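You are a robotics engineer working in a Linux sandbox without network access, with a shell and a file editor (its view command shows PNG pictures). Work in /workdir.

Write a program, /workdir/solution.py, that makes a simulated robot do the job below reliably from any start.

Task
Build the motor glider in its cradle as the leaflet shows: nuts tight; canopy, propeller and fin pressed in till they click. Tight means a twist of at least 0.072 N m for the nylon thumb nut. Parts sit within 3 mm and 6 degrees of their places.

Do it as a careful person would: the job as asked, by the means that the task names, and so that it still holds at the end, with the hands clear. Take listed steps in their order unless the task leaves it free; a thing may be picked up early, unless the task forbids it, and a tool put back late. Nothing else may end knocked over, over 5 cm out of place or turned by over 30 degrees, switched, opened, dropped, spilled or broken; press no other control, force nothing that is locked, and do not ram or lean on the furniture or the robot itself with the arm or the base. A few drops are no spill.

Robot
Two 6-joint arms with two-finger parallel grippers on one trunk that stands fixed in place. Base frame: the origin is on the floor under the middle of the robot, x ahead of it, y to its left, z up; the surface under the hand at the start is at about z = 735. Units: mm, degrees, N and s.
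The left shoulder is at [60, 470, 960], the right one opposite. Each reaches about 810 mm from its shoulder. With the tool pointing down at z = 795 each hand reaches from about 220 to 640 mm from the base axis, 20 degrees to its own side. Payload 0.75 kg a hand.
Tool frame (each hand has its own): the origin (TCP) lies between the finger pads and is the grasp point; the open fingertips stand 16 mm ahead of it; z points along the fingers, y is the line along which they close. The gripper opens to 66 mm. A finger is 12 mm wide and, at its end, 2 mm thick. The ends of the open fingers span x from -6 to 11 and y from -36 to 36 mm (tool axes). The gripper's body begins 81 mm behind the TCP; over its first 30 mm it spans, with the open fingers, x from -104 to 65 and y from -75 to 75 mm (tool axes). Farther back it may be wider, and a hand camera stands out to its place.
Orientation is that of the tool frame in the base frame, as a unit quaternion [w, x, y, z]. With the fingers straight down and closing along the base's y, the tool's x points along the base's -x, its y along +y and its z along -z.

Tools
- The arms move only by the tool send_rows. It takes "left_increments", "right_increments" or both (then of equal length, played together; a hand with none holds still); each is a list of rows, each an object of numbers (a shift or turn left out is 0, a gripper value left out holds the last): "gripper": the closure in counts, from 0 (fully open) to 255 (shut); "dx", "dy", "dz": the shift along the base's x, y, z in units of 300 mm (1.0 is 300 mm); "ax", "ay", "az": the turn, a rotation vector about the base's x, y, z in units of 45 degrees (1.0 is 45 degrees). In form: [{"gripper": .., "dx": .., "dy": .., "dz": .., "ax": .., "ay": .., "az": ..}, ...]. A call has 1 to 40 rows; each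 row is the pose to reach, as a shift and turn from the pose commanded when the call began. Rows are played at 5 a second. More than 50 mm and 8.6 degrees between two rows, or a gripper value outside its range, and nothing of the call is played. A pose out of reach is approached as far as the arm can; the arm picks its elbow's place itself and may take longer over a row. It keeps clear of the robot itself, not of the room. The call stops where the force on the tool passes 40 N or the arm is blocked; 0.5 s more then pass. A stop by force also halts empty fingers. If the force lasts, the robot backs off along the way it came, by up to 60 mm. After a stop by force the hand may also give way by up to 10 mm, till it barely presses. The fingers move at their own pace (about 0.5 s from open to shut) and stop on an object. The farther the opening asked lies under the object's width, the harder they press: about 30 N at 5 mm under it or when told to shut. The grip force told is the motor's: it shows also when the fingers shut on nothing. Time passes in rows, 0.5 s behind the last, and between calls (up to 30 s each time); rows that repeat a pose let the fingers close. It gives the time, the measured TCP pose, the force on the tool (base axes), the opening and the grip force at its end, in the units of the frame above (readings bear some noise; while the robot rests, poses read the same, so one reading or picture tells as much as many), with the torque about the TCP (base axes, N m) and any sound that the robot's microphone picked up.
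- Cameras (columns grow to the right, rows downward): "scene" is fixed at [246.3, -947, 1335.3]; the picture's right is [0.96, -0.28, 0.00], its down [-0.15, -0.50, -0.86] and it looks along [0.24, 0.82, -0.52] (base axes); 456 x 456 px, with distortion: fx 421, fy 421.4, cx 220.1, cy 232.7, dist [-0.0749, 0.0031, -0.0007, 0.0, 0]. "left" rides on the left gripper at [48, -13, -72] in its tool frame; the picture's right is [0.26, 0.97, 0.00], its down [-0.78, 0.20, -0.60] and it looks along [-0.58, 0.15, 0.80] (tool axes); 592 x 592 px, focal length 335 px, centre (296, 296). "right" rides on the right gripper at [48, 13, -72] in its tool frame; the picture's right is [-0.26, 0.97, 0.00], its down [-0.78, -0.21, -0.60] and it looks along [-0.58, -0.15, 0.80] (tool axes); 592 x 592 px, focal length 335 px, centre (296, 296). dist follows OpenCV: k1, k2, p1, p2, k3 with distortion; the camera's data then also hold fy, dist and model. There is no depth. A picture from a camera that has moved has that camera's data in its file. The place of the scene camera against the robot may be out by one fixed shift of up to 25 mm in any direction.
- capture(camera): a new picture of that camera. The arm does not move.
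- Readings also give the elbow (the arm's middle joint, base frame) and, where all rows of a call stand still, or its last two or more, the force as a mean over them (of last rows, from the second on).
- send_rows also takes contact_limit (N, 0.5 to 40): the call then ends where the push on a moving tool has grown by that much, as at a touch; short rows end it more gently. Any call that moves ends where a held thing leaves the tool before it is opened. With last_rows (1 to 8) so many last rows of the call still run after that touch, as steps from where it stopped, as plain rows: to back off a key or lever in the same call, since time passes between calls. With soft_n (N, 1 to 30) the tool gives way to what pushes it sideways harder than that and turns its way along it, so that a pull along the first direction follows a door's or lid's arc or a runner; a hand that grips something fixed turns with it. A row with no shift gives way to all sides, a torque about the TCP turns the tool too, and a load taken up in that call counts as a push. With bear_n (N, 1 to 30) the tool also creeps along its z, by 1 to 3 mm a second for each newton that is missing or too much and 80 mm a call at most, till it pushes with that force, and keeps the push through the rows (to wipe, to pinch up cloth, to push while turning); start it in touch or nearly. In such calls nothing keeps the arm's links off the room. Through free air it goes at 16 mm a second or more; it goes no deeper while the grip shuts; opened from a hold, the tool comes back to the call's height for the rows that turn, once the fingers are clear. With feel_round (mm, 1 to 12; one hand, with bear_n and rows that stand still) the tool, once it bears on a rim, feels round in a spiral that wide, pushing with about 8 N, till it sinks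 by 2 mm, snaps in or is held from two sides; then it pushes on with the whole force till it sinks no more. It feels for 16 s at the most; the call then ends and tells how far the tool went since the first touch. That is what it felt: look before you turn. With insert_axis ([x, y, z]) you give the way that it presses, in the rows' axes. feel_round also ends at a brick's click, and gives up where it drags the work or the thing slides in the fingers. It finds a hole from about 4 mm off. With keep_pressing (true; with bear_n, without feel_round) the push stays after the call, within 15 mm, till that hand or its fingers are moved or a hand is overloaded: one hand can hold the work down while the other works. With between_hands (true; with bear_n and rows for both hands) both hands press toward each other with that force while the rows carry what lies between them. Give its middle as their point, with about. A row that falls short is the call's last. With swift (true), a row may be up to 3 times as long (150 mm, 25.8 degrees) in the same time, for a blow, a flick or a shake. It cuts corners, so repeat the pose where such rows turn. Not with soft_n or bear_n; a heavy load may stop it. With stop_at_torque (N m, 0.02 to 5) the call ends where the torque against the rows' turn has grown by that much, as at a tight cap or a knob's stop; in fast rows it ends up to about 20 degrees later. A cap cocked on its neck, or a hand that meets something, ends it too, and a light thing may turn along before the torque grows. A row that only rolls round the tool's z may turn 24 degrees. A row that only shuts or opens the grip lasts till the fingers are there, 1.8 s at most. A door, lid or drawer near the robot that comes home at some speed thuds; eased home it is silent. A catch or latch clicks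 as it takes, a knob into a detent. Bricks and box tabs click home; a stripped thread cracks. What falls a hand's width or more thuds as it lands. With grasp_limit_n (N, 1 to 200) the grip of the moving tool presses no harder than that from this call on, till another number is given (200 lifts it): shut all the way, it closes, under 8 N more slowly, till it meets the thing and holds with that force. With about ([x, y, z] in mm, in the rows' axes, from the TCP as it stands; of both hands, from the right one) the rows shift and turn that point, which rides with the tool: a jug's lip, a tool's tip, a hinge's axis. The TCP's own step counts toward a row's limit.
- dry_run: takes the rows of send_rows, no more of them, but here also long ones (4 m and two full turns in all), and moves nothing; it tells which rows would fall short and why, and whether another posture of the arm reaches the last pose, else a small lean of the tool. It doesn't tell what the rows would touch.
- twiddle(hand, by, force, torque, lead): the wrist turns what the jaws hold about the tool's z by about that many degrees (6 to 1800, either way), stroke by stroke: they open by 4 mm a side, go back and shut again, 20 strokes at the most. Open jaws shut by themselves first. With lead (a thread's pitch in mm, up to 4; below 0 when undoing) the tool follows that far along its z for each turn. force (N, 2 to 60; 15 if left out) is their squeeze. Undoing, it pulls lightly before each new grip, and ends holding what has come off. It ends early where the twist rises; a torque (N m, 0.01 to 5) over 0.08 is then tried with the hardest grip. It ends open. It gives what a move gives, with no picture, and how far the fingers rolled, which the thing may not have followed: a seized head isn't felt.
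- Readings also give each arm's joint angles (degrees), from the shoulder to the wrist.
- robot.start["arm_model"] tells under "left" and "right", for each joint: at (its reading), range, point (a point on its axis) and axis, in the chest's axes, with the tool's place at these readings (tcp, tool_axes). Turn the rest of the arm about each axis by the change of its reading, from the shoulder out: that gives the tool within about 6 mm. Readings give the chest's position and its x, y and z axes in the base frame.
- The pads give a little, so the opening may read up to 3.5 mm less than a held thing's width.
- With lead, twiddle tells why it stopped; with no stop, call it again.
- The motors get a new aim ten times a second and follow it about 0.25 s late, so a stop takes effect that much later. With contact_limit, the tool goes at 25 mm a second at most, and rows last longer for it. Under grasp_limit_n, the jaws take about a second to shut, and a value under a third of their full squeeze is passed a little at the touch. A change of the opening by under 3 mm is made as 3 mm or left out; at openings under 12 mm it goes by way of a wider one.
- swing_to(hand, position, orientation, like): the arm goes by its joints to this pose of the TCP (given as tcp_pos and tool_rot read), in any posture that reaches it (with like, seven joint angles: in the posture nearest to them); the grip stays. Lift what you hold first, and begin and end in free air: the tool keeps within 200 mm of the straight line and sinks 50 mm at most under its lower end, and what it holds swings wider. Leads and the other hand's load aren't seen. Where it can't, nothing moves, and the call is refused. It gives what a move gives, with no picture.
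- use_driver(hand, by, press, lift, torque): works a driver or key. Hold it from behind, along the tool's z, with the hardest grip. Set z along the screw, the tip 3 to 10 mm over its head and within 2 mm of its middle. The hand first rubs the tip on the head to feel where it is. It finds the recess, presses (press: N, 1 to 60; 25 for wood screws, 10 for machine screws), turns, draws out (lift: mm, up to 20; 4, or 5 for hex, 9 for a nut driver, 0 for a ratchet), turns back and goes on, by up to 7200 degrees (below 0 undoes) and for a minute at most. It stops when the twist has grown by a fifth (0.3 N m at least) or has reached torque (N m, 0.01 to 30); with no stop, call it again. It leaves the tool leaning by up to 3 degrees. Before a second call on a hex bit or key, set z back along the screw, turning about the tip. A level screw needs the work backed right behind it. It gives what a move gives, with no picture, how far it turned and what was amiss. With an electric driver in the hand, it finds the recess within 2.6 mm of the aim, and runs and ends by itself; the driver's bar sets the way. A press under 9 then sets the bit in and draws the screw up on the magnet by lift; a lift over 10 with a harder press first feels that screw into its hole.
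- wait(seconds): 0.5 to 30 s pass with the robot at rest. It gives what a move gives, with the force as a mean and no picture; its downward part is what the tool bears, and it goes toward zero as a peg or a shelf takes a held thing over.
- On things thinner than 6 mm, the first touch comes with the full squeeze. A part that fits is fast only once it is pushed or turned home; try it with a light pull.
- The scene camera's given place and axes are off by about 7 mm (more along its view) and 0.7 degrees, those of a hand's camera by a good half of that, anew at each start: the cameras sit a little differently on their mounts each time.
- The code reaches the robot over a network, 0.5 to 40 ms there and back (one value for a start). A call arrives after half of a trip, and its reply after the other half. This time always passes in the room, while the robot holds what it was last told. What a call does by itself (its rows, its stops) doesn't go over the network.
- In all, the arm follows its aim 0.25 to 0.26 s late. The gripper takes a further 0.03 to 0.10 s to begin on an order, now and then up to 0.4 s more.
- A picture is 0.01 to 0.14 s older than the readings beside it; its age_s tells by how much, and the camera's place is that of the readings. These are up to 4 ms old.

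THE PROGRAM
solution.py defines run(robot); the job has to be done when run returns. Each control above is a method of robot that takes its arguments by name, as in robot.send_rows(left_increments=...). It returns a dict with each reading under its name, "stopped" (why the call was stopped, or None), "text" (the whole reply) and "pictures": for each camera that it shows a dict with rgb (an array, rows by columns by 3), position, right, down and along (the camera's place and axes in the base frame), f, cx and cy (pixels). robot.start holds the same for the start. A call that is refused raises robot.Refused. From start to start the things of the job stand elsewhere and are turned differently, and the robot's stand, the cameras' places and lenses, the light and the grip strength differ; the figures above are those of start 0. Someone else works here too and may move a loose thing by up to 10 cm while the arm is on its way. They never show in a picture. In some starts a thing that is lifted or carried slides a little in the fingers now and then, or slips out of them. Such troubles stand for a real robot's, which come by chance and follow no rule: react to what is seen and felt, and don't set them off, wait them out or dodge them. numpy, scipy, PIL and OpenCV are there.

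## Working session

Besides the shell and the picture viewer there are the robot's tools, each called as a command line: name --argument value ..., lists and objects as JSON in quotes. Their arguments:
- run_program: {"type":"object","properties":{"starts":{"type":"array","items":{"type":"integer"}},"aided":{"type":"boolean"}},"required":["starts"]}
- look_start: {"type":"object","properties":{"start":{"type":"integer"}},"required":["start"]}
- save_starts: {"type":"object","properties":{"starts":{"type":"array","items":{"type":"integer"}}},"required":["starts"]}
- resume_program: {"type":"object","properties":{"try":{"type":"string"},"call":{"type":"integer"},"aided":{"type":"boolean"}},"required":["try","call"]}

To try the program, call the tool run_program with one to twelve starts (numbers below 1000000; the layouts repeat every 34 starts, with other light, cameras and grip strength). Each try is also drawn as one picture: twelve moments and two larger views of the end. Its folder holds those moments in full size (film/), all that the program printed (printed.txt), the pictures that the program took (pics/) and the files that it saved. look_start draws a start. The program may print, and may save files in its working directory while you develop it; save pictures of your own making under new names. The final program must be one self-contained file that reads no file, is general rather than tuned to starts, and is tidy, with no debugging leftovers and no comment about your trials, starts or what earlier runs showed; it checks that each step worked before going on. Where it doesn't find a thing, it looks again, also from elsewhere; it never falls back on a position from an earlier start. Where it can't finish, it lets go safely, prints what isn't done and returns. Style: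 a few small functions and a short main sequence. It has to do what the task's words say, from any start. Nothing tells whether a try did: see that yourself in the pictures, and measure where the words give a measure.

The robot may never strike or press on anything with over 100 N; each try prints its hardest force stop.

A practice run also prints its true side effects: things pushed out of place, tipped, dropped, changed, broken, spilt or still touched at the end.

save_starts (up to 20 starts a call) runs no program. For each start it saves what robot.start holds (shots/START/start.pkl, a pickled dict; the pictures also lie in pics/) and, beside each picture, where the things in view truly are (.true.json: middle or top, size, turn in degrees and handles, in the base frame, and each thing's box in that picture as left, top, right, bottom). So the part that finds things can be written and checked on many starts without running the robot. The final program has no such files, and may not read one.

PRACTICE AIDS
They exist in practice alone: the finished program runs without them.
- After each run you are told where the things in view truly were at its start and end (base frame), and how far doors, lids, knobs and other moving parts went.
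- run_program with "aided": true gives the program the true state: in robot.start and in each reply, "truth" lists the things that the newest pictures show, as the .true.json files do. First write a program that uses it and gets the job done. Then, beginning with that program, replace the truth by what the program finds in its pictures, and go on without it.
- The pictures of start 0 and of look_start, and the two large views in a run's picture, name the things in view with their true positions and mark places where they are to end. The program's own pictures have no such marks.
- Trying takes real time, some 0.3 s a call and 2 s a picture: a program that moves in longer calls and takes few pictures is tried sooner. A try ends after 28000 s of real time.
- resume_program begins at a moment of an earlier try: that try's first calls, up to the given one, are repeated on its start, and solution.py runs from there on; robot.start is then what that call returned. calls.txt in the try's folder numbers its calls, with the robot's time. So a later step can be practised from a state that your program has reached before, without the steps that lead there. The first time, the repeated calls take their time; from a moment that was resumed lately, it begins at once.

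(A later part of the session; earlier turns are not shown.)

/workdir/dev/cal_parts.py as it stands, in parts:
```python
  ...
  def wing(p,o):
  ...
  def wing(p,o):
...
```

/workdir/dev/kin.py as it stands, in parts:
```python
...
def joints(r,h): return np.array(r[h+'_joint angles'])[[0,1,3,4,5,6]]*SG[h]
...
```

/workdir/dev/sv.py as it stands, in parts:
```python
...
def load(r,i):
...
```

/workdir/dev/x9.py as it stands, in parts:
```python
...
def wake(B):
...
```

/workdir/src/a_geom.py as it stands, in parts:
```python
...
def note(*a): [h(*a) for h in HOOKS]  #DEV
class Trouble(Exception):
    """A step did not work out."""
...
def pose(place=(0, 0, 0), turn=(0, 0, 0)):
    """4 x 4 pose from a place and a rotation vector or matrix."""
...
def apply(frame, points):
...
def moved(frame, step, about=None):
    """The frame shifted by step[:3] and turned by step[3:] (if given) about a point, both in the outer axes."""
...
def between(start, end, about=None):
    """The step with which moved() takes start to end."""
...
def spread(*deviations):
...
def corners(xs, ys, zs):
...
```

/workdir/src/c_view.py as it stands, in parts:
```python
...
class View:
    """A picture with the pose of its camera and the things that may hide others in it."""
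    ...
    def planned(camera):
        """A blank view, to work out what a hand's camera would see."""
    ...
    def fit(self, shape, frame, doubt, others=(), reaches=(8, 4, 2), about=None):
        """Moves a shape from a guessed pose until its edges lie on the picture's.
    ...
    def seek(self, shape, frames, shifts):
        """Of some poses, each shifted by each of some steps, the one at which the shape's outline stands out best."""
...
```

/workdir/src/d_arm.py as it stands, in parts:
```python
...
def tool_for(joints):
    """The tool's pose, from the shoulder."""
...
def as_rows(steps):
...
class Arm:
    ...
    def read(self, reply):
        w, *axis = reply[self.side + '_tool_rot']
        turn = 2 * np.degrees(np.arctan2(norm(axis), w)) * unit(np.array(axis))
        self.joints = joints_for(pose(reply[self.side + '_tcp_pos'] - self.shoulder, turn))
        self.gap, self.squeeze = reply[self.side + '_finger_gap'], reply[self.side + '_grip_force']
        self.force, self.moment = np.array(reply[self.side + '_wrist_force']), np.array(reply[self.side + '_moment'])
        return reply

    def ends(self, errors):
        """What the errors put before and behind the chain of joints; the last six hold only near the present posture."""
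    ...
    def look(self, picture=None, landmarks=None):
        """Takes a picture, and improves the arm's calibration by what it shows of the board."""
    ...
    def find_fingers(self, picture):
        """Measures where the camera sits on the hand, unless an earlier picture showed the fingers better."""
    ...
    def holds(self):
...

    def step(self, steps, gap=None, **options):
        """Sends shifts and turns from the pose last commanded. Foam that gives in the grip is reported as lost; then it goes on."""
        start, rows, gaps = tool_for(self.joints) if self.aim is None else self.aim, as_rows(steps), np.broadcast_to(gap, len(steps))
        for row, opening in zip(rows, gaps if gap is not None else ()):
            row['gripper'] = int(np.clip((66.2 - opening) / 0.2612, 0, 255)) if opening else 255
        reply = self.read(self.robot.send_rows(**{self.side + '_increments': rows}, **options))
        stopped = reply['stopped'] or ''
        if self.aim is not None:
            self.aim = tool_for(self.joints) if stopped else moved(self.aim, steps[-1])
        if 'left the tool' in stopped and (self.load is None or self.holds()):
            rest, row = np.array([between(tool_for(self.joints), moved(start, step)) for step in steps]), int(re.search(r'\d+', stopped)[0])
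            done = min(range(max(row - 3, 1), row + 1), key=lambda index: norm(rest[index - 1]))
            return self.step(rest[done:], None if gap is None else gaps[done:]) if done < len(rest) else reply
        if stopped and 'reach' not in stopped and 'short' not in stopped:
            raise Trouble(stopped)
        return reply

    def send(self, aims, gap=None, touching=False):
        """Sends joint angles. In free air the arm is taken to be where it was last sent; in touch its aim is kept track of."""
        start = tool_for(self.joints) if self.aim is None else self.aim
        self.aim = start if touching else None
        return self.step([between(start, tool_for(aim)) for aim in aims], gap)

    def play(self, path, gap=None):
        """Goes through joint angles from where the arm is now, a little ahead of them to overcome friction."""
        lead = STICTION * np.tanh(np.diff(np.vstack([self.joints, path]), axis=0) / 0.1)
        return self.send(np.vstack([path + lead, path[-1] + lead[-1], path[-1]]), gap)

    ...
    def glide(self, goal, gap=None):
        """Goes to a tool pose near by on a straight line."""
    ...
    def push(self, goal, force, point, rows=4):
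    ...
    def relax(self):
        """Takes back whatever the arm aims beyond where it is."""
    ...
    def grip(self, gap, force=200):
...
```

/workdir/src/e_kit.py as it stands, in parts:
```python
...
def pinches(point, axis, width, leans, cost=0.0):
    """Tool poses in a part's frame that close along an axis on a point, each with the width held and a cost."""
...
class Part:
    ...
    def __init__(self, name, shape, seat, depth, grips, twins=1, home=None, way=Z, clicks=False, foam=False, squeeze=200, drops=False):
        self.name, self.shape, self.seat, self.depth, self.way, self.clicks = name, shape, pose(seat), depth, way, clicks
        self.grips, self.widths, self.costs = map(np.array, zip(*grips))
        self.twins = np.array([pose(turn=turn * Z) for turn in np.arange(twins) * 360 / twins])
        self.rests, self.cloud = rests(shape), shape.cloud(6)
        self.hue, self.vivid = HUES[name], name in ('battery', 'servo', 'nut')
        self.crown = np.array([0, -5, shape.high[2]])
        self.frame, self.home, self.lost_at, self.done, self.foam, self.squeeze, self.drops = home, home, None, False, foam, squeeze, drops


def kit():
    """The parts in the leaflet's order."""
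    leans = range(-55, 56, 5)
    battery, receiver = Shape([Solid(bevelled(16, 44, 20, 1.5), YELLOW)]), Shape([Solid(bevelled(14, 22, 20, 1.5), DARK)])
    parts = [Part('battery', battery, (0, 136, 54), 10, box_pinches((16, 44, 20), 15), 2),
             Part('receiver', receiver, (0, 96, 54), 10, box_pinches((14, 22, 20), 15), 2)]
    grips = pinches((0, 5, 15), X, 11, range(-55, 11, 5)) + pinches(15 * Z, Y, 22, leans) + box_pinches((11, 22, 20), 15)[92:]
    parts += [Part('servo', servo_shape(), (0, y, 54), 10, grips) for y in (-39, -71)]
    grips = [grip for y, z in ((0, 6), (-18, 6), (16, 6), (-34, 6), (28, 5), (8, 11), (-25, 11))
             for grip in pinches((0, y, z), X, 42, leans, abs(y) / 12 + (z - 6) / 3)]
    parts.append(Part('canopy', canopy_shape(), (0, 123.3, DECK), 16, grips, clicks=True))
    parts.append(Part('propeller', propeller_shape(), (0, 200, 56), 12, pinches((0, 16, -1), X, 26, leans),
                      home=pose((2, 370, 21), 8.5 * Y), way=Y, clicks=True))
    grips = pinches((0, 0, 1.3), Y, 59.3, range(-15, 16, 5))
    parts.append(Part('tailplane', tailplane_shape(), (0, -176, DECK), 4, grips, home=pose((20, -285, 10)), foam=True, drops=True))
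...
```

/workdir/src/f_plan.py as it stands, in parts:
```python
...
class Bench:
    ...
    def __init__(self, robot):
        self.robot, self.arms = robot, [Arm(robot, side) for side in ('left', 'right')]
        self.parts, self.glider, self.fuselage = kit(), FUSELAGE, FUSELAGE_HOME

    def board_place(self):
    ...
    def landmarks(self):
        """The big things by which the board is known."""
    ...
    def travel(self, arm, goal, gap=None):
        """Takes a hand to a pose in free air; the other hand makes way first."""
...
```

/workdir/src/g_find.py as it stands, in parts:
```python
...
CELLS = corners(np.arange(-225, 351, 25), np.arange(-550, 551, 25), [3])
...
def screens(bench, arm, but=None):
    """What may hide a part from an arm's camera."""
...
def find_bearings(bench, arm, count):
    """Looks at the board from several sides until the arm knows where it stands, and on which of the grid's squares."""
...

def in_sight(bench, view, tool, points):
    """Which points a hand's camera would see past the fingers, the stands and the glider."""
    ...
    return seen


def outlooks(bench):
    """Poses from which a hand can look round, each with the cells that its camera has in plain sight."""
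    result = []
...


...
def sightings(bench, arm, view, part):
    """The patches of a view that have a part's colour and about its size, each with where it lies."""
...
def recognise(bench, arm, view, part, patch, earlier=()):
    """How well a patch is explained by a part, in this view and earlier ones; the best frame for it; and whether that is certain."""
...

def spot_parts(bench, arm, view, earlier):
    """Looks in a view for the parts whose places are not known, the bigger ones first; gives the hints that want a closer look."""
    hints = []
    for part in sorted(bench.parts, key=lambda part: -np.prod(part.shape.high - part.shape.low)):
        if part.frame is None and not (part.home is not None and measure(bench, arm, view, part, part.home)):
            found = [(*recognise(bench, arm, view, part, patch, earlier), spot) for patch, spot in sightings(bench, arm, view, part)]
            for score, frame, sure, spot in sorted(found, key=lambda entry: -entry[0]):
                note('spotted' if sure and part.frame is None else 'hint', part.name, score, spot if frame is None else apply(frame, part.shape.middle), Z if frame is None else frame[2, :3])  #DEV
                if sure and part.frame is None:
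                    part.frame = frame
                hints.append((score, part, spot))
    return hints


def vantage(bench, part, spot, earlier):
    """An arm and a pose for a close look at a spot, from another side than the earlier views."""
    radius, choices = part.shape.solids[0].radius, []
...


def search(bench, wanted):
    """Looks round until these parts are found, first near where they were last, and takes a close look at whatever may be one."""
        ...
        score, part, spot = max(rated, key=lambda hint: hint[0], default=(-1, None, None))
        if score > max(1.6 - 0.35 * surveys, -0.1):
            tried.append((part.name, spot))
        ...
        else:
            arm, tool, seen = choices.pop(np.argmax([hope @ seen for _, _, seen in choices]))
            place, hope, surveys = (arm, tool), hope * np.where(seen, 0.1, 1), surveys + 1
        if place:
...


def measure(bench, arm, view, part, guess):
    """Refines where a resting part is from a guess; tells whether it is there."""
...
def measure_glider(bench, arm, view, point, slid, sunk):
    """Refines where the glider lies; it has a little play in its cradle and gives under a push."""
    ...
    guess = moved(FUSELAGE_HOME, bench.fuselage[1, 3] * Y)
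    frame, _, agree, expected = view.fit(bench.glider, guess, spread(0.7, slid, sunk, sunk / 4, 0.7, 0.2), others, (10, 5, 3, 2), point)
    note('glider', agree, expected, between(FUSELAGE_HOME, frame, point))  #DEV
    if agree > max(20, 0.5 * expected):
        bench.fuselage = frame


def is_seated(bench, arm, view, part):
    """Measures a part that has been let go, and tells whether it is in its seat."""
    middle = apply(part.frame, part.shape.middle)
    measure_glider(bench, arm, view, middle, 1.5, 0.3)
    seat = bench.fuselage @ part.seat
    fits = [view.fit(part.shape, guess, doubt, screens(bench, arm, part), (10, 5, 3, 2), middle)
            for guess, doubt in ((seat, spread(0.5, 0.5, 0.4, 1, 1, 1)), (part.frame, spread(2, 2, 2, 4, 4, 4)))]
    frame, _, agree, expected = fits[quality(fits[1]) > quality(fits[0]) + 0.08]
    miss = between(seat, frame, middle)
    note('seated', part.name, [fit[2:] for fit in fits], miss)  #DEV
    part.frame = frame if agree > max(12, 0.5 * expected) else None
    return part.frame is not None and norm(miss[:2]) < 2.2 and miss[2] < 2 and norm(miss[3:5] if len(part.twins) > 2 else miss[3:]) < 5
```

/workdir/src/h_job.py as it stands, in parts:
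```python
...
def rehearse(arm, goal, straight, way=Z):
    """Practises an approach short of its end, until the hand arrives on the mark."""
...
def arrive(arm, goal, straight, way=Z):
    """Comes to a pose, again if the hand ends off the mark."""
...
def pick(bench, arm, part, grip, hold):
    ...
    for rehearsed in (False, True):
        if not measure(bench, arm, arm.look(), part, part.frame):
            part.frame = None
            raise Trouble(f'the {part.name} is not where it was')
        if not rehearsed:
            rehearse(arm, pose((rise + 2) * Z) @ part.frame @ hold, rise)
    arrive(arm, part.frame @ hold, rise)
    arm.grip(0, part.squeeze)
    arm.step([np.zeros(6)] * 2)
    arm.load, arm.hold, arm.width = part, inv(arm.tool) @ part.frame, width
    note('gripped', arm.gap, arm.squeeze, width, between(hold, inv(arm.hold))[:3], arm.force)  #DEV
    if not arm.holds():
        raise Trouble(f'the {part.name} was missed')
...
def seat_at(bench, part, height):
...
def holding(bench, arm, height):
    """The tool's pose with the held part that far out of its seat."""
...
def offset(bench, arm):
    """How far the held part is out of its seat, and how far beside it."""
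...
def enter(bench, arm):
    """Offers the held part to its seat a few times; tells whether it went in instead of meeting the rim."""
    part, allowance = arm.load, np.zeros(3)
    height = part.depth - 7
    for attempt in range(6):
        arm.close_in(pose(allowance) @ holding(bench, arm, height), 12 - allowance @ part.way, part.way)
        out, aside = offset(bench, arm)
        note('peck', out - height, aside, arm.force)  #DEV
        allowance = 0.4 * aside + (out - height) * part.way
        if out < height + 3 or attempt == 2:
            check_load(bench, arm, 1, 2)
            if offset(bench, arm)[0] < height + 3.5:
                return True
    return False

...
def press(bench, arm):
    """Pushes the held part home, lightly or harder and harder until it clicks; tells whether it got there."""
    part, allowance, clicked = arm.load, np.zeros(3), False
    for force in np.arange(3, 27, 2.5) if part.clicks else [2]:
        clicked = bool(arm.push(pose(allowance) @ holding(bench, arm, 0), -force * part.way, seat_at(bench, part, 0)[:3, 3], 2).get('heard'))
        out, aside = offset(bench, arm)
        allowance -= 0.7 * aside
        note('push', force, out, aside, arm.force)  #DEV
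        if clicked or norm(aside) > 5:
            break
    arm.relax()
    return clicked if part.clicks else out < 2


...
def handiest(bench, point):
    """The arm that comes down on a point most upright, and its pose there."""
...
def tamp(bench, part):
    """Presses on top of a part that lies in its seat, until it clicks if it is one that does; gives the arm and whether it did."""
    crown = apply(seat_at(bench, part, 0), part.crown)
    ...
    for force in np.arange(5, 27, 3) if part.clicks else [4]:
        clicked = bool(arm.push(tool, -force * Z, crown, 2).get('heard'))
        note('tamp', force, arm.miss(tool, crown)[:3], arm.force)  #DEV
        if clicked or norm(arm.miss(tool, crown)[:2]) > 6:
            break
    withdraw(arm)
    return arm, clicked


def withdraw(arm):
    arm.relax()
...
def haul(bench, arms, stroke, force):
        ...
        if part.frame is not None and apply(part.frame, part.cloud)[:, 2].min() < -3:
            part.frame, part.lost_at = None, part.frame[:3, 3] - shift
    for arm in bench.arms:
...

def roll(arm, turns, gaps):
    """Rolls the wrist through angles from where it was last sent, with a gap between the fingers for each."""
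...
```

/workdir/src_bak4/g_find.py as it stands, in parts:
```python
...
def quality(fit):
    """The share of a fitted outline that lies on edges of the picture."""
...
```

```bash
cd /workdir; python - <<'E'
import re
p='src/g_find.py';s=open(p).read()
a=s.index('def spot_parts(');b=s.index('def vantage(')
s=s[:a]+'''def spot_parts(bench, arm, view, earlier):
    """Looks in a view for the parts whose places are not known, the bigger ones first; gives the hints that want a closer look."""
    hints, passed = [], set()
    for part in sorted(bench.parts, key=lambda part: -np.prod(part.shape.high - part.shape.low)):
        if part.frame is not None or part.name in passed or (part.home is not None and measure(bench, arm, view, part, part.home)):
            continue
        found = [(*recognise(bench, arm, view, part, patch, earlier), spot) for patch, spot in sightings(bench, arm, view, part)]
        hints += [(score, part, spot) for score, _, _, spot in found]
        _, part.frame, _, _ = max((entry for entry in found if entry[2]), key=lambda entry: entry[0], default=4 * [None])
        [note('spotted' if frame is not None and frame is part.frame else 'hint', part.name, score, apply(frame, part.shape.middle), frame[2, :3]) for score, frame, _, _ in found if score]  #DEV
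        if part.frame is None:
            passed.add(part.name)
    return hints


'''+s[b:]
s=s.replace('''        if score > max(1.6 - 0.35 * surveys, -0.1):''','''        if score > max(1.55 - 0.3 * surveys, 0.72):''')
s=s.replace('''            arm, tool, seen = choices.pop(np.argmax([hope @ seen for _, _, seen in choices]))
''','''            hinted = sum(norm(CELLS - spot, axis=1) < 30 for _, _, spot in rated) > 0
            arm, tool, seen = choices.pop(np.argmax([hope * (1 + 5 * hinted) @ seen for _, _, seen in choices]))
''')
s=s.replace('''def is_seated(bench, arm, view, part):
    """Measures a part that has been let go, and tells whether it is in its seat."""
    middle = apply(part.frame, part.shape.middle)
    measure_glider(bench, arm, view, middle, 1.5, 0.3)
    seat = bench.fuselage @ part.seat
    fits = [view.fit(part.shape, guess, doubt, screens(bench, arm, part), (10, 5, 3, 2), middle)
            for guess, doubt in ((seat, spread(0.5, 0.5, 0.4, 1, 1, 1)), (part.frame, spread(2, 2, 2, 4, 4, 4)))]
    frame, _, agree, expected = fits[quality(fits[1]) > quality(fits[0]) + 0.08]
    miss = between(seat, frame, middle)
    note('seated', part.name, [fit[2:] for fit in fits], miss)  #DEV
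    part.frame = frame if agree > max(12, 0.5 * expected) else None
    return part.frame is not None and norm(miss[:2]) < 2.2 and miss[2] < 2 and norm(miss[3:5] if len(part.twins) > 2 else miss[3:]) < 5
''','''def measure_seated(bench, arm, part):
    """Measures a part that has been let go at its seat; tells whether it is seen there."""
    view, middle = arm.look(), apply(part.frame, part.shape.middle)
    measure_glider(bench, arm, view, middle, 1.5, 0.3)
    seat, others = bench.fuselage @ part.seat, screens(bench, arm, part)
    guesses = [part.frame] + [pose(height * part.way) @ seat for height in (0, part.depth / 2, part.depth)]
    snug = view.fit(part.shape, seat, spread(0.5, 0.5, 0.4, 1, 1, 1), others, (10, 5, 3, 2), middle)
    loose = max((view.fit(part.shape, guess, spread(2, 2, 2, 5, 5, 5), others, (12, 6, 3, 2), middle) for guess in guesses), key=quality)
    frame, _, agree, expected = loose if quality(loose) > quality(snug) + 0.08 else snug
    note('seated', part.name, snug[2:], loose[2:], between(seat, frame, middle))  #DEV
    if agree > max(12, 0.55 * expected):
        part.frame = frame
        return True
    return False


def inspect(bench, part, arm=None):
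    """Finds out how a part lies at its seat, from where the arm is or else from other sides."""
    spot, views = apply(part.frame, part.shape.middle), []
    if arm and measure_seated(bench, arm, part):
        return
    for attempt in range(2):
        if place := vantage(bench, part, spot, views):
            bench.travel(*place, 66)
            if measure_seated(bench, place[0], part):
                return
            views.append(View.planned(place[1] @ place[0].mount))
    part.lose(spot)
    raise Trouble(f'the {part.name} is not seen in its seat')


def misfit(bench, part):
    """How far a part is out of its seat, beside it and turned from it."""
    if part.frame is None:
        return np.full(3, np.inf)
    seat = bench.fuselage @ part.seat
    miss = min((between(seat, part.frame @ twin, apply(seat, part.shape.middle)) for twin in part.twins), key=lambda miss: norm(miss[3:]))
    out = miss[:3] @ part.way
    return np.array([out, norm(miss[:3] - out * part.way), norm(miss[3:5] if len(part.twins) > 2 else miss[3:])])
''')
s=s.replace('''    frame, _, agree, expected = view.fit(bench.glider, guess, spread(0.7, slid, sunk, sunk / 4, 0.7, 0.2), others, (10, 5, 3, 2), point)
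    note('glider', agree, expected, between(FUSELAGE_HOME, frame, point))  #DEV
''','''    doubt = spread(0.7, slid, sunk, sunk / 4, 0.7, 0.2)
    fits = [view.fit(bench.glider, guess, doubt, others, (10, 5, 3, 2), point)]
    if quality(fits[0]) < 0.65:
        frames = [moved(FUSELAGE_HOME, (0, 0, 0, 0, 0, turn)) for turn in (0, -1.5, 1.5)]
        start = view.seek(bench.glider, frames, corners(np.arange(-3, 3.1), np.arange(-4, 20), np.arange(-2, 2.1)))
        fits.append(view.fit(bench.glider, start, doubt + spread(1, 1, 1, 0.3, 1, 0.5), others, (6, 3, 2), point))
    frame, _, agree, expected = fits[-1] if quality(fits[-1]) > quality(fits[0]) + 0.15 else fits[0]
    note('glider', [fit[2:] for fit in fits], between(FUSELAGE_HOME, frame, point))  #DEV
''')
s=s.replace('''def outlooks(''','''def outlooks(''')
s=s.replace('''def in_sight(''','''def wake(bench):
    """Calibrates both arms on the board, and notes where it stands."""
    for arm in bench.arms:
        picture = bench.robot.start['pictures'][arm.side]
        arm.find_fingers(picture)
        arm.look(picture, bench.landmarks())
    for arm in bench.arms:
        find_bearings(bench, arm, 3)
    bench.board_home = bench.board_place()


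def in_sight(''')
open(p,'w').write(s)

p='src/e_kit.py';s=open(p).read()
s=s.replace('''        self.frame, self.home, self.lost_at, self.done, self.foam, self.squeeze, self.drops = home, home, None, False, foam, squeeze, drops
''','''        self.home, self.foam, self.squeeze, self.drops = home, foam, squeeze, drops
        self.frame, self.source, self.lost_at, self.clicked, self.done = home, home, None, False, False

    def lose(self, place):
        self.frame, self.lost_at = None, place
''')
s=s.replace("pinches((0, 16, -1), X, 26, leans)","pinches((0, 17, -1), X, 26, range(-55, -14, 5))")
s=s.replace("grips = pinches((0, 0, 1.3), Y, 59.3, range(-15, 16, 5))","grips = pinches(1.3 * Z, Y, 59.3, range(-15, 16, 5)) + pinches(2.4 * Z, Y, 59.3, range(-15, 16, 5), 1)")
open(p,'w').write(s)

p='src/f_plan.py';s=open(p).read()
s=s.replace("self.parts, self.glider, self.fuselage = kit(), FUSELAGE, FUSELAGE_HOME","self.parts, self.glider, self.fuselage, self.board_home = kit(), FUSELAGE, FUSELAGE_HOME, None")
open(p,'w').write(s)

p='src/d_arm.py';s=open(p).read()
a=s.index('    def step(');b=s.index('    def send(')
s=s[:a]+'''    def rows(self, steps, gap=None, **options):
        """Sends shifts and turns from the pose last commanded, and gives the reason if the call was stopped."""
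        rows = as_rows(steps)
        for row, opening in zip(rows, () if gap is None else np.broadcast_to(gap, len(rows))):
            row['gripper'] = int(np.clip((66.2 - opening) / 0.2612, 0, 255)) if opening else 255
        try:
            reply = self.read(self.robot.send_rows(**{self.side + '_increments': rows}, **options))
        except self.robot.Refused as refusal:
            raise Trouble(str(refusal)) from None
        if self.aim is not None:
            self.aim = tool_for(self.joints) if reply['stopped'] else moved(self.aim, steps[-1])
        if self.load is not None and self.load.clicks and self.aim is not None and self.heard_click:
            self.load.clicked = True
        return reply['stopped'] or ''

    def step(self, steps, gap=None, **options):
        """Plays rows to their end. Foam that gives in the grip is reported as lost; then the rest is sent again."""
        start = tool_for(self.joints) if self.aim is None else self.aim
        stopped = self.rows(steps, gap, **options)
        if 'left the tool' in stopped and (self.load is None or self.holds()):
            rest, row = np.array([between(tool_for(self.joints), moved(start, step)) for step in steps]), int(re.search(r'\\d+', stopped)[0])
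            done = min(range(max(row - 3, 1), row + 1), key=lambda index: norm(rest[index - 1]))
            if done < len(rest):
                self.step(rest[done:], gap)
        elif stopped and 'reach' not in stopped and 'short' not in stopped:
            raise Trouble(stopped)

'''+s[b:]
s=s.replace('''        if self.load is not None and self.load.clicks and self.aim is not None and self.heard_click:
            self.load.clicked = True
''','''        if self.load is not None and self.load.clicks and self.clicked:
            self.load.clicked = True
''')
s=s.replace("        return reply\n\n    def ends(","        self.clicked = bool(re.search('snap|click', str(reply.get('heard'))))\n        return reply\n\n    def ends(")
s=s.replace("        return self.step([between","        self.step([between").replace("        return self.send(","        self.send(")
open(p,'w').write(s)

p='src/h_job.py';s=open(p).read()
s=s.replace('''        if not measure(bench, arm, arm.look(), part, part.frame):
            part.frame = None
            raise Trouble(f'the {part.name} is not where it was')
''','''        if not measure(bench, arm, arm.look(), part, part.frame):
            part.lose(pinch)
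            raise Trouble(f'the {part.name} is not where it was')
        if norm(apply(part.frame @ hold, PINCH) - pinch) > 6 and not bench.opening(part, part.frame, hold, width):
            raise Trouble(f'the {part.name} needs another grip')
''')
s=s.replace('''    arm.load, arm.hold, arm.width = part, inv(arm.tool) @ part.frame, width
''','''    arm.load, arm.hold, arm.width = part, inv(arm.tool) @ part.frame, width
    part.source = part.frame if pinch[2] < 45 else part.source
''')
s=s.replace('''    part, allowance, clicked = arm.load, np.zeros(3), False
    for force in np.arange(3, 27, 2.5) if part.clicks else [2]:
        clicked = bool(arm.push(pose(allowance) @ holding(bench, arm, 0), -force * part.way, seat_at(bench, part, 0)[:3, 3], 2).get('heard'))
        out, aside = offset(bench, arm)
        allowance -= 0.7 * aside
        note('push', force, out, aside, arm.force)  #DEV
        if clicked or norm(aside) > 5:
            break
    arm.relax()
    return clicked if part.clicks else out < 2
''','''    part, allowance = arm.load, np.zeros(3)
    pressed_later = part.name == 'canopy' or not part.clicks
    for force in np.arange(3, 11 if pressed_later else 27, 2.5) if part.clicks else [2]:
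        arm.push(pose(allowance) @ holding(bench, arm, 0), -force * part.way, seat_at(bench, part, 0)[:3, 3], 2)
        out, aside = offset(bench, arm)
        allowance -= 0.7 * aside
        note('push', force, out, aside, arm.force)  #DEV
        if part.clicked or norm(aside) > 5:
            break
    arm.relax()
    return part.clicked or (pressed_later and out < 2.5)
''')
s=s.replace('''until it clicks if it is one that does; gives the arm and whether it did."""''','''until it clicks if it is one that does; gives the arm."""''')
s=s.replace('''        clicked = bool(arm.push(tool, -force * Z, crown, 2).get('heard'))
        note('tamp', force, arm.miss(tool, crown)[:3], arm.force)  #DEV
        if clicked or norm(arm.miss(tool, crown)[:2]) > 6:
            break
    withdraw(arm)
    return arm, clicked
''','''        arm.push(tool, -force * Z, crown, 2)
        part.clicked |= arm.clicked
        note('tamp', force, arm.miss(tool, crown)[:3], arm.force)  #DEV
        if arm.clicked or norm(arm.miss(tool, crown)[:2]) > 6:
            break
    withdraw(arm)
    arm.grip(66)
    return arm
''')
s=s.replace("            part.frame, part.lost_at = None, part.frame[:3, 3] - shift","            part.lose(part.frame[:3, 3] - shift)")
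a=s.index('def roll(')
s=s[:a]+'''def roll(arm, middle, turns, gaps, **options):
    """Rolls the wrist to angles from its middle position, with a gap between the fingers for each; gives the reason of a stop."""
    axis, turns = tool_for(arm.joints)[:3, 2], np.array(turns) + middle - arm.joints[5]
    lead = np.linspace(0, turns[0], int(abs(turns[0]) / 23) + 2)[1:-1]
    return arm.rows([np.r_[0, 0, 0, turn * axis] for turn in np.r_[lead, turns]], [gaps[0]] * len(lead) + list(gaps), **options)


def straddle(bench, nut, height):
    """Brings the open fingertips of the handier arm down round a nut on its stud, to a height over the wing; gives that arm."""
    arm, tool = handiest(bench, seat_at(bench, nut, height)[:3, 3])
    tool = inv(bench.fuselage) @ tool @ pose(1.2 * X)
    bench.travel(arm, pose(30 * Z) @ bench.fuselage @ tool, 24)
    inspect(bench, nut, arm)
    if misfit(bench, nut)[1] > 2.5:
        raise Trouble('the nut is not on its stud')
    rehearse(arm, pose(14 * Z) @ bench.fuselage @ tool, 12)
    arrive(arm, bench.fuselage @ tool, 14)
    return arm


def unstraddle(arm, middle):
    roll(arm, middle, [arm.joints[5] - middle, 0], [24, 24])
    arm.glide(pose(35 * Z) @ arm.tool)


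def resists(arm, middle):
    """Twists the nut firmly, and tells whether it holds out against that."""
    roll(arm, middle, [arm.joints[5] - middle, np.clip(-20, arm.joints[5] - middle - 23, 99), -20, -20, -20], [22, 22, 22, 10.5, 10.5])
    stopped = roll(arm, middle, np.arange(-15, 21, 5), 8 * [10.5], stop_at_torque=0.09)
    note('twist', stopped, arm.joints[5] - middle, -arm.moment @ tool_for(arm.joints)[:3, 2], arm.gap, arm.squeeze)  #DEV
    return 'torque' in stopped and 12.5 < arm.gap < 19


def run_down(bench, nut):
    """Spins a nut down its stud with light strokes of the wrist; tells whether it has come to a stop."""
    arm, stalled = straddle(bench, nut, 9), False
    middle, batches = arm.joints[5], misfit(bench, nut)[0] / 0.5
    for batch in range(int(batches) + 6):
        if batch > batches - 1 and (stalled := resists(arm, middle)):
            break
        roll(arm, middle, [arm.joints[5] - middle], [22]) if abs(arm.joints[5] - middle - 34) > 20 else None
        stopped = roll(arm, middle, 5 * [34, 11, -12, -34, -34, -12, 11, 34], 5 * (4 * [22] + 4 * [13]))
        note('strokes', arm.gap, arm.squeeze, apply(arm.tool, PINCH), arm.force)  #DEV
        if not 13.5 < arm.gap < 23 or (stopped and 'left the tool' not in stopped):
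            break
    unstraddle(arm, middle)
    return stalled


def tighten(bench, nut):
    """Runs a nut down until it stops, and makes sure with a fresh grip that it is tight and lies on the wing."""
    nut.seat[2, 3] = WING_TOP
    for attempt in range(6):
        if run_down(bench, nut):
            arm = straddle(bench, nut, 4)
            middle = arm.joints[5]
            tight = resists(arm, middle)
            unstraddle(arm, middle)
            inspect(bench, nut, arm)
            if tight and misfit(bench, nut)[0] < 1.5:
                return
    raise Trouble('the nut does not get tight')
'''
open(p,'w').write(s)
E
grep -n "nut.seat\|THREAD_START" src/*.py
```

```text
src/b_model.py:13:DECK, STUDS, STUD_TOP, THREAD_START, WING_TOP = 64.0, (50.0, 6.0), 100.0, 93.0, 89.0
src/e_kit.py:88:    return parts + [Part('nut', nut_shape(), (0, y, THREAD_START), 7, grips, 24) for y in STUDS]
src/h_job.py:360:    nut.seat[2, 3] = WING_TOP
```

```bash
cd /workdir; wc -l src/*.py; cat src/a_geom.py src/b_model.py
```

```text
  206 src/a_geom.py
  105 src/b_model.py
  254 src/c_view.py
  275 src/d_arm.py
   88 src/e_kit.py
  179 src/f_plan.py
  314 src/g_find.py
  370 src/h_job.py
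   55 src/i_main.py
 1846 total
"""Builds the motor glider in its cradle.

All places are in the board's frame: the origin is the middle of the board's top, x points away from the robot, y toward
the glider's nose and z up. Units are mm, degrees and N. The hand cameras find their own place from the board's grid,
which calibrates each arm as it works; parts are measured by fitting their outlines to the pictures.
"""
import collections
import functools
import itertools
import re

import cv2
import numpy as np
from numpy.linalg import inv, norm
from scipy.spatial import ConvexHull

X, Y, Z = np.eye(3)
HOOKS = []  #DEV
def note(*a): [h(*a) for h in HOOKS]  #DEV


class Trouble(Exception):
    """A step did not work out."""


# ---------------------------------------------------------------- geometry

def rot(vector):
    """Rotation matrix of a rotation vector in degrees."""
    return cv2.Rodrigues(np.radians(np.asarray(vector, float)))[0]


def rotvec(matrix):
    return np.degrees(cv2.Rodrigues(np.ascontiguousarray(matrix[:3, :3]))[0].ravel())


def pose(place=(0, 0, 0), turn=(0, 0, 0)):
    """4 x 4 pose from a place and a rotation vector or matrix."""
    result = np.eye(4)
    result[:3, :3] = turn if np.ndim(turn) == 2 else rot(turn)
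    result[:3, 3] = place
    return result


def apply(frame, points):
    return np.asarray(points, float) @ frame[:3, :3].T + frame[:3, 3]


def moved(frame, step, about=None):
    """The frame shifted by step[:3] and turned by step[3:] (if given) about a point, both in the outer axes."""
    about = frame[:3, 3] if about is None else np.asarray(about, float)
    turn = rot(step[3:]) if len(step) > 3 else np.eye(3)
    return pose(about + step[:3] + turn @ (frame[:3, 3] - about), turn @ frame[:3, :3])


def between(start, end, about=None):
    """The step with which moved() takes start to end."""
    about = start[:3, 3] if about is None else np.asarray(about, float)
    change = end @ inv(start)
    return np.r_[apply(change, about) - about, rotvec(change)]


def unit(vectors):
    return vectors / np.maximum(norm(vectors, axis=-1, keepdims=True), 1e-12)


def heading(frame):
    return np.degrees(np.arctan2(frame[1, 0], frame[0, 0]))


def angle(a, b):
    return np.degrees(np.arccos(np.clip(unit(a) @ unit(b), -1, 1)))


class Solid:
    """A convex body. Its tint tells how its colour stands out from what is round it (None: its outline isn't used)."""

    def __init__(self, points, tint=None):
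        hull = ConvexHull(np.asarray(points, float))
        normals = hull.equations[:, :3]
        pairs = [(i, j) for i, row in enumerate(hull.neighbors) for j in row if j > i and normals[i] @ normals[j] < 0.999999]
        self.tint = tint
        self.points = hull.points[hull.vertices]
        self.faces = hull.points[hull.simplices]
        walls = np.c_[np.r_[np.eye(3), -np.eye(3)], np.r_[-hull.max_bound, hull.min_bound]]
        self.planes = np.unique(np.r_[hull.equations, walls].round(5), axis=0)
        self.ends = np.array([hull.points[np.intersect1d(*hull.simplices[list(pair)])] for pair in pairs])
        self.sides = normals[np.array(pairs)]
        self.middle = (self.points.min(0) + self.points.max(0)) / 2
        self.radius = norm(self.points - self.middle, axis=1).max()

    def hit(self, eye, rays):
        """How far along each unit ray from the eye the body begins (inf where the ray misses it)."""
        result = np.full(len(rays), np.inf)
        near = norm(np.cross(rays, self.middle - eye), axis=1) < self.radius
        slope = rays[near] @ self.planes[:, :3].T + 1e-12
        reach = -(self.planes[:, :3] @ eye + self.planes[:, 3]) / slope
        enter, leave = np.where(slope < 0, reach, 0).max(1), np.where(slope > 0, reach, np.inf).min(1)
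        result[near] = np.where(enter < leave, enter, np.inf)
        return result

    def distance(self, points):
        """A lower bound of each point's distance from the body, negative inside."""
        return (points @ self.planes[:, :3].T + self.planes[:, 3]).max(1)

    def outline(self, eye):
        """The edges that bound the body as seen from the eye, each running with the body on its left."""
        facing = np.einsum('ijk,ik->ij', self.sides, eye - self.ends[:, 0]) > 0
        ends = self.ends[facing[:, 0] != facing[:, 1]]
        left = np.cross(ends[:, 1] - ends[:, 0], self.points.mean(0) - ends[:, 0])
        return np.where((np.sum(left * (eye - ends[:, 0]), 1) > 0)[:, None, None], ends, ends[:, ::-1])


class Mark:
    """A flat patch on a surface; its corners run anticlockwise as seen from outside.

    Where it is the top of a wall (1) or the mouth of a pocket (-1), only edges that hide their wall are used.
    """

    def __init__(self, corners, tint, sides=None, wall=0):
        corners = np.asarray(corners, float)
        self.corners, self.tint, self.sides, self.wall = corners, tint, sides, wall
        self.normal = unit(np.cross(corners, np.roll(corners, -1, 0)).sum(0))
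        self.ends = np.stack([corners, np.roll(corners, -1, 0)], 1)[slice(None) if sides is None else list(sides)]

    def at(self, frame):
        return Mark(apply(frame, self.corners), self.tint, self.sides, self.wall)

    def outline(self, eye):
        sights, walls = unit(eye - self.ends.mean(1)), unit(np.cross(self.ends[:, 1] - self.ends[:, 0], self.normal))
        return self.ends[(sights @ self.normal > 0.15) & (self.wall * np.sum(sights * walls, 1) < 0.04)]


class Shape:
    """Solids and marks in one frame."""

    def __init__(self, solids, marks=()):
        self.solids, self.marks = list(solids), list(marks)
        self.points = np.vstack([solid.points for solid in self.solids])
        self.low, self.high = self.points.min(0), self.points.max(0)
        self.middle = (self.low + self.high) / 2

    def at(self, frame):
        return Shape([Solid(apply(frame, solid.points), solid.tint) for solid in self.solids], [mark.at(frame) for mark in self.marks])

    def cloud(self, spacing):
        """Points all over the solids' surfaces."""
        patches = [self.points]
        for face in np.vstack([solid.faces for solid in self.solids]):
            count = int(norm(face - np.roll(face, 1, 0), axis=1).max() / spacing) + 1
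            a, b = np.triu_indices(count + 1)
            patches.append(np.c_[a, b - a, count - b] @ face / count)
        points = np.vstack(patches)
        return np.r_[self.points, points[np.unique((points / spacing).round(), axis=0, return_index=True)[1]]]

    def distance(self, points, slack):
        """The least room between the shape and points with a slack round each; more than 25 mm is told as 25."""
        near = np.all((points > self.low - 30) & (points < self.high + 30), 1)
        points, slack = points[near], slack[near]
        return min((solid.distance(points) - slack).min(initial=25.0) for solid in self.solids) if near.any() else 25.0


def spread(*deviations):
    return np.diag(np.square(np.array(deviations, float)))


def turned(covariance, frame):
    """A covariance of steps along the frame's own axes, for steps along the outer ones."""
    axes = np.kron(np.eye(2), frame[:3, :3])
    return axes @ covariance @ axes.T


def corners(xs, ys, zs):
    return np.array(list(itertools.product(xs, ys, zs)), float)


def bevelled(length, width, height, bevel):
    """Corners of a box that stands on the origin, with its edges cut back."""
    half = np.array([length, width, height]) / 2
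    return np.vstack([corners(*[(-s, s) for s in half - bevel * (1 - axis)]) for axis in np.eye(3)]) + half * Z


def ring(radius, x, y, z, count=20):
    turns = np.arange(count) * 2 * np.pi / count
    return np.c_[x + radius * np.cos(turns), y + radius * np.sin(turns), np.full(count, z)]


def rectangle(x, y, z, size_x, size_y):
    return np.array([(-1, -1, 0), (1, -1, 0), (1, 1, 0), (-1, 1, 0)]) * (size_x / 2, size_y / 2, 0) + (x, y, z)


def mirrored(points, axis):
    points = np.asarray(points, float)
    return np.vstack([points, points * (1 - 2 * axis)])


def lathe(profile, count):
    """Points of a body turned about y, from (y, radius) pairs."""
    return np.vstack([ring(radius, 0, 0, y, count) for y, radius in profile])[:, [0, 2, 1]]


def oval(y, half_width, low, high, roundness, turns):
    """A cross-section between a box (roundness 0) and an ellipse (1), at the given angles."""
    sides = np.c_[np.cos(np.radians(turns)), np.sin(np.radians(turns))].round(9)
    across, up = (np.sign(sides) * np.abs(sides) ** roundness).T
    return np.c_[half_width * across, np.full(len(up), y), (high + low + (high - low) * up) / 2]
from a_geom import *  #DEV


# ---------------------------------------------------------------- the kit and the hand
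# Each part is drawn as it sits in the finished glider: y toward the nose, z up.

DARK, WHITE, PALE = (-0.33, -0.33, -0.33), (0.8, 0.3, -0.1), (1.0, 0.0, -0.6)
RED, YELLOW, BLUE, ORANGE = (1.0, -0.7, -0.5), (0.6, 0.4, -1.0), (0.9, -3.0, 1.9), (1.0, -0.2, -0.8)
BOARD_HALF, BOARD_THICKNESS = np.array([195.0, 450.0]), 12.0
GRID = (np.array([-172.27, -123.05, -73.89, -24.84, 24.79, 73.93, 123.11, 172.23]),
        np.array([-422.16, -372.39, -322.61, -272.72, -223.09, -174.15, -124.38, -74.62, -24.89,
                  24.98, 74.73, 124.45, 174.16, 223.79, 272.82, 322.55, 372.27, 422.07]))
DECK, STUDS, STUD_TOP, THREAD_START, WING_TOP = 64.0, (50.0, 6.0), 100.0, 93.0, 89.0
PINCH = np.array([4.2, 0.0, 14.6])


def cylinder(radius, y, low, high, tint=None, count=10):
    return Solid(np.r_[ring(radius, 0, y, low, count), ring(radius, 0, y, high, count)], tint)


def fuselage_shape():
    stations = [(170, 22, 38), (-20, 22.1, 38), (-142.4, 11.1, 44), (-207, 9.1, 46)]
    sections = [np.r_[corners((-w, w), [y], (DECK, keel + 8)), corners((8 - w, w - 8), [y], [keel])] for y, w, keel in stations]
    turns = np.arange(0, 360, 22.5)
    nose = np.r_[oval(170, 21.1, 37, 71.3, 0.35, turns), oval(185, 20.2, 37.2, 72.7, 0.8, turns), oval(200, 13.5, 42.5, 69.5, 1, turns)]
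    saddle = np.r_[corners((-22, 22), (76.6, -22), [DECK]), corners((-20, 20), (76.6, -5), [80])]
    solids = [Solid(np.r_[a, b]) for a, b in zip(sections, sections[1:])] + [Solid(nose, RED), Solid(saddle)]
    solids += [cylinder(2, y, 80, STUD_TOP) for y in STUDS] + [cylinder(2, y, DECK, 68) for y in (-153, -199)]
    rear = [(side * w, y, DECK) for side in (-1, 1) for y, w, _ in stations[1:][::-side]]
    marks = [Mark(rectangle(0, 123.5, DECK, 44.1, 93), WHITE, (1, 3), 1), Mark(rear, WHITE, range(5), 1), Mark(rectangle(0, 160, DECK, 40, 20), WHITE, [2])]
    pockets = [(136, 17, 45), (96, 15, 23), (-39, 11.9, 22.9), (-71, 11.9, 22.9), (-176, 5.6, 26.8)]
    marks += [Mark(rectangle(0, y, DECK, width, length), DARK, wall=-1) for y, width, length in pockets]
    return Shape(solids, marks + [Mark(oval(200, 3.2, 52.8, 59.2, 1, -turns), (-1.0, 0.5, 0.5))])


def blocks(*ranges):
    return Shape([Solid(corners(*block)) for block in ranges])


def canopy_shape():
    arches = [(46, 20.7, 10.4), (33.3, 21.5, 18.9), (5.7, 21.5, 25.3), (-25.4, 21.5, 24.3), (-46, 21.2, 18)]
    return Shape([Solid(np.vstack([oval(y, w, -h, h, 0.75, np.arange(0, 181, 15)) for y, w, h in arches]), DARK)])


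def propeller_shape():
    blade = np.array([(x, 6.1 + side * sweep + skin, side * chord) for x, sweep, chord in ((12, -1.9, 3.8), (29, -1.7, 5.6), (53, -0.25, 2.2))
                      for side in (-1, 1) for skin in (-0.5, 0.5)])
    spinner = lathe([(0, 13), (16.3, 13), (24, 10.7), (30.1, 6.1), (33, 1.5)], 16)
    return Shape([Solid(spinner, WHITE), Solid(lathe([(0, 2), (-9, 2), (-12, 0.8)], 8)), Solid(blade, DARK), Solid(blade * (-1, 1, -1), DARK)])


def tailplane_shape():
    outline = mirrored([(12, 30.1), (79.7, 8.1), (85.9, -2.1), (85.9, -23.9), (77.5, -29)], X[:2])
    marks = [Mark(rectangle(0, 0, 5, 5.6, 26.8), DARK), Mark(rectangle(0, -8, 5, 124.2, 34), (0.0, 0.6, 0.4), (1, 3))]
    return Shape([Solid([(x, y, z) for x, y in outline for z in (0, 5)], PALE)], marks + [Mark(ring(2.25, 0, y, 5, 10), DARK) for y in (-23, 23)])


def fin_shape():
    outline = [(29.7, 16), (-5.4, 77.9), (-12.1, 83.7), (-29.8, 83.7), (-36, 77.6), (-31.9, 16)]
    return Shape([Solid([(x, y, z) for y, z in outline for x in (-2.5, 2.5)], RED), Solid(corners((-2.5, 2.5), (-13, 13), (0, 16)), RED)])


def wing_shape():
    half = np.array([(16, 40.1, 2.2), (16, 33.8, 7.5), (16, 16.6, 9.5), (16, -38.2, 1.2), (16, 32.3, 0),
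                     (218.7, 32.8, 15.5), (218.7, 28.5, 19.7), (218.7, 16.7, 21), (218.7, -21, 14.8), (218.7, 27.4, 14.9),
                     (231, 27.2, 16.8), (231, 15.7, 18.4), (231, -11.1, 14.6)])
    marks = [Mark(ring(2.4, 0, y, 9, 10), DARK) for y in (-22, 22)] + [Mark([(-7, 30, 9), (7, 30, 9), (0, 38, 9)], RED)]
    return Shape([Solid(corners((-16, 16), (-38, 40), (0, 9)), PALE), Solid(half, PALE), Solid(half * (-1, 1, 1), PALE)], marks)


def servo_shape():
    return Shape([Solid(bevelled(11, 22, 20, 1.3), BLUE), cylinder(4.5, -5, 20, 24), Solid(corners((-9, 9), (-7.2, -2.8), (24.3, 25.7)), WHITE)])


def nut_shape():
    body = np.vstack([ring(radius, 0, 0, z, 22)[:, [1, 0, 2]] for radius, z in ((6.7, 0), (7.75, 1), (7.75, 11), (6.7, 12))])
    return Shape([Solid(body, ORANGE)], [Mark(ring(2.2, 0, 0, z, 10)[::way], (-1.0, 0.0, 0.3)) for z, way in ((12, 1), (0, -1))])


GROUND = blocks(((-250, 500), (-800, 800), (-60, -BOARD_THICKNESS)), ((-195, 195), (-450, 450), (-BOARD_THICKNESS, 0)))
BEAM = blocks(((-100, 188), (-700, 700), (750, 837)))
STANDS = blocks(((-19, 49), (135, 155), (0, 56)), ((-19, 49), (-10, 10), (0, 56)), ((-5, 35), (-205, -185), (0, 46)),
                ((-5, 35), (-220, -208), (0, 59)), ((-15, 19), (369, 389), (0, 10)), ((89, 111), (-400, -370), (0, 10)),
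                ((-29, -21), (-301, -269), (0, 10)), ((61, 69), (-301, -269), (0, 10)), ((-142, -88), (-18, 18), (0, 12)))
FUSELAGE, WING = fuselage_shape(), wing_shape()
FUSELAGE_HOME, WING_HOME = pose((15, 0, 0)), pose((-114, 0, 12), (0, 0, 90))
MAT = Mark(rectangle(0, 0, 0, 384, 894), (-1.0, -0.1, 0.9))
FINGER = (np.array([(-0.8, 0, 15), (-0.8, 1.6, 15), (9.2, 0, 14.3), (9.2, 1.6, 14.3),
                    (-19.1, 5, -36.9), (-19.1, 25.2, -36.9), (20, 5, -39.6), (20, 25.2, -39.6)]),
          np.r_[corners((-21, 19), (5, 26), [-33]), corners((-27, 25), (5, 27), (-41, -55)), corners((-22, 19), (6, 27), [-81])])
PALM = Shape(blocks(((-24, 24), (-75, 75), (-115, -81)), ((24, 50), (-24, 24), (-100, -86)), ((-106, -24), (-26, 26), (-150, -100)),
                    ((-32, 32), (-36, 36), (-230, -115))).solids
             + [Solid([(x, y, z) for x, z in ((56, -72), (67, -83), (57, -95), (45, -84)) for y in (-26, 26)])])
FINGER_CLOUD, PALM_CLOUD = np.r_[Shape([Solid(FINGER[0])]).cloud(2.5), Shape([Solid(FINGER[1])]).cloud(6)], PALM.cloud(8)


def fingers(gap):
    return Shape([Solid((piece + gap / 2 * Y) * (1, side, 1), tint) for side in (-1, 1) for piece, tint in zip(FINGER, (DARK, None))])


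@functools.lru_cache(64)
def hand_cloud(gap):
    """Points over the hand in the tool's frame, and the room that each needs beyond the fingertips'."""
    points = np.r_[mirrored(FINGER_CLOUD + gap / 2 * Y, Y), PALM_CLOUD]
    return points, np.clip(-points[:, 2] / 20, 0, 5)
```

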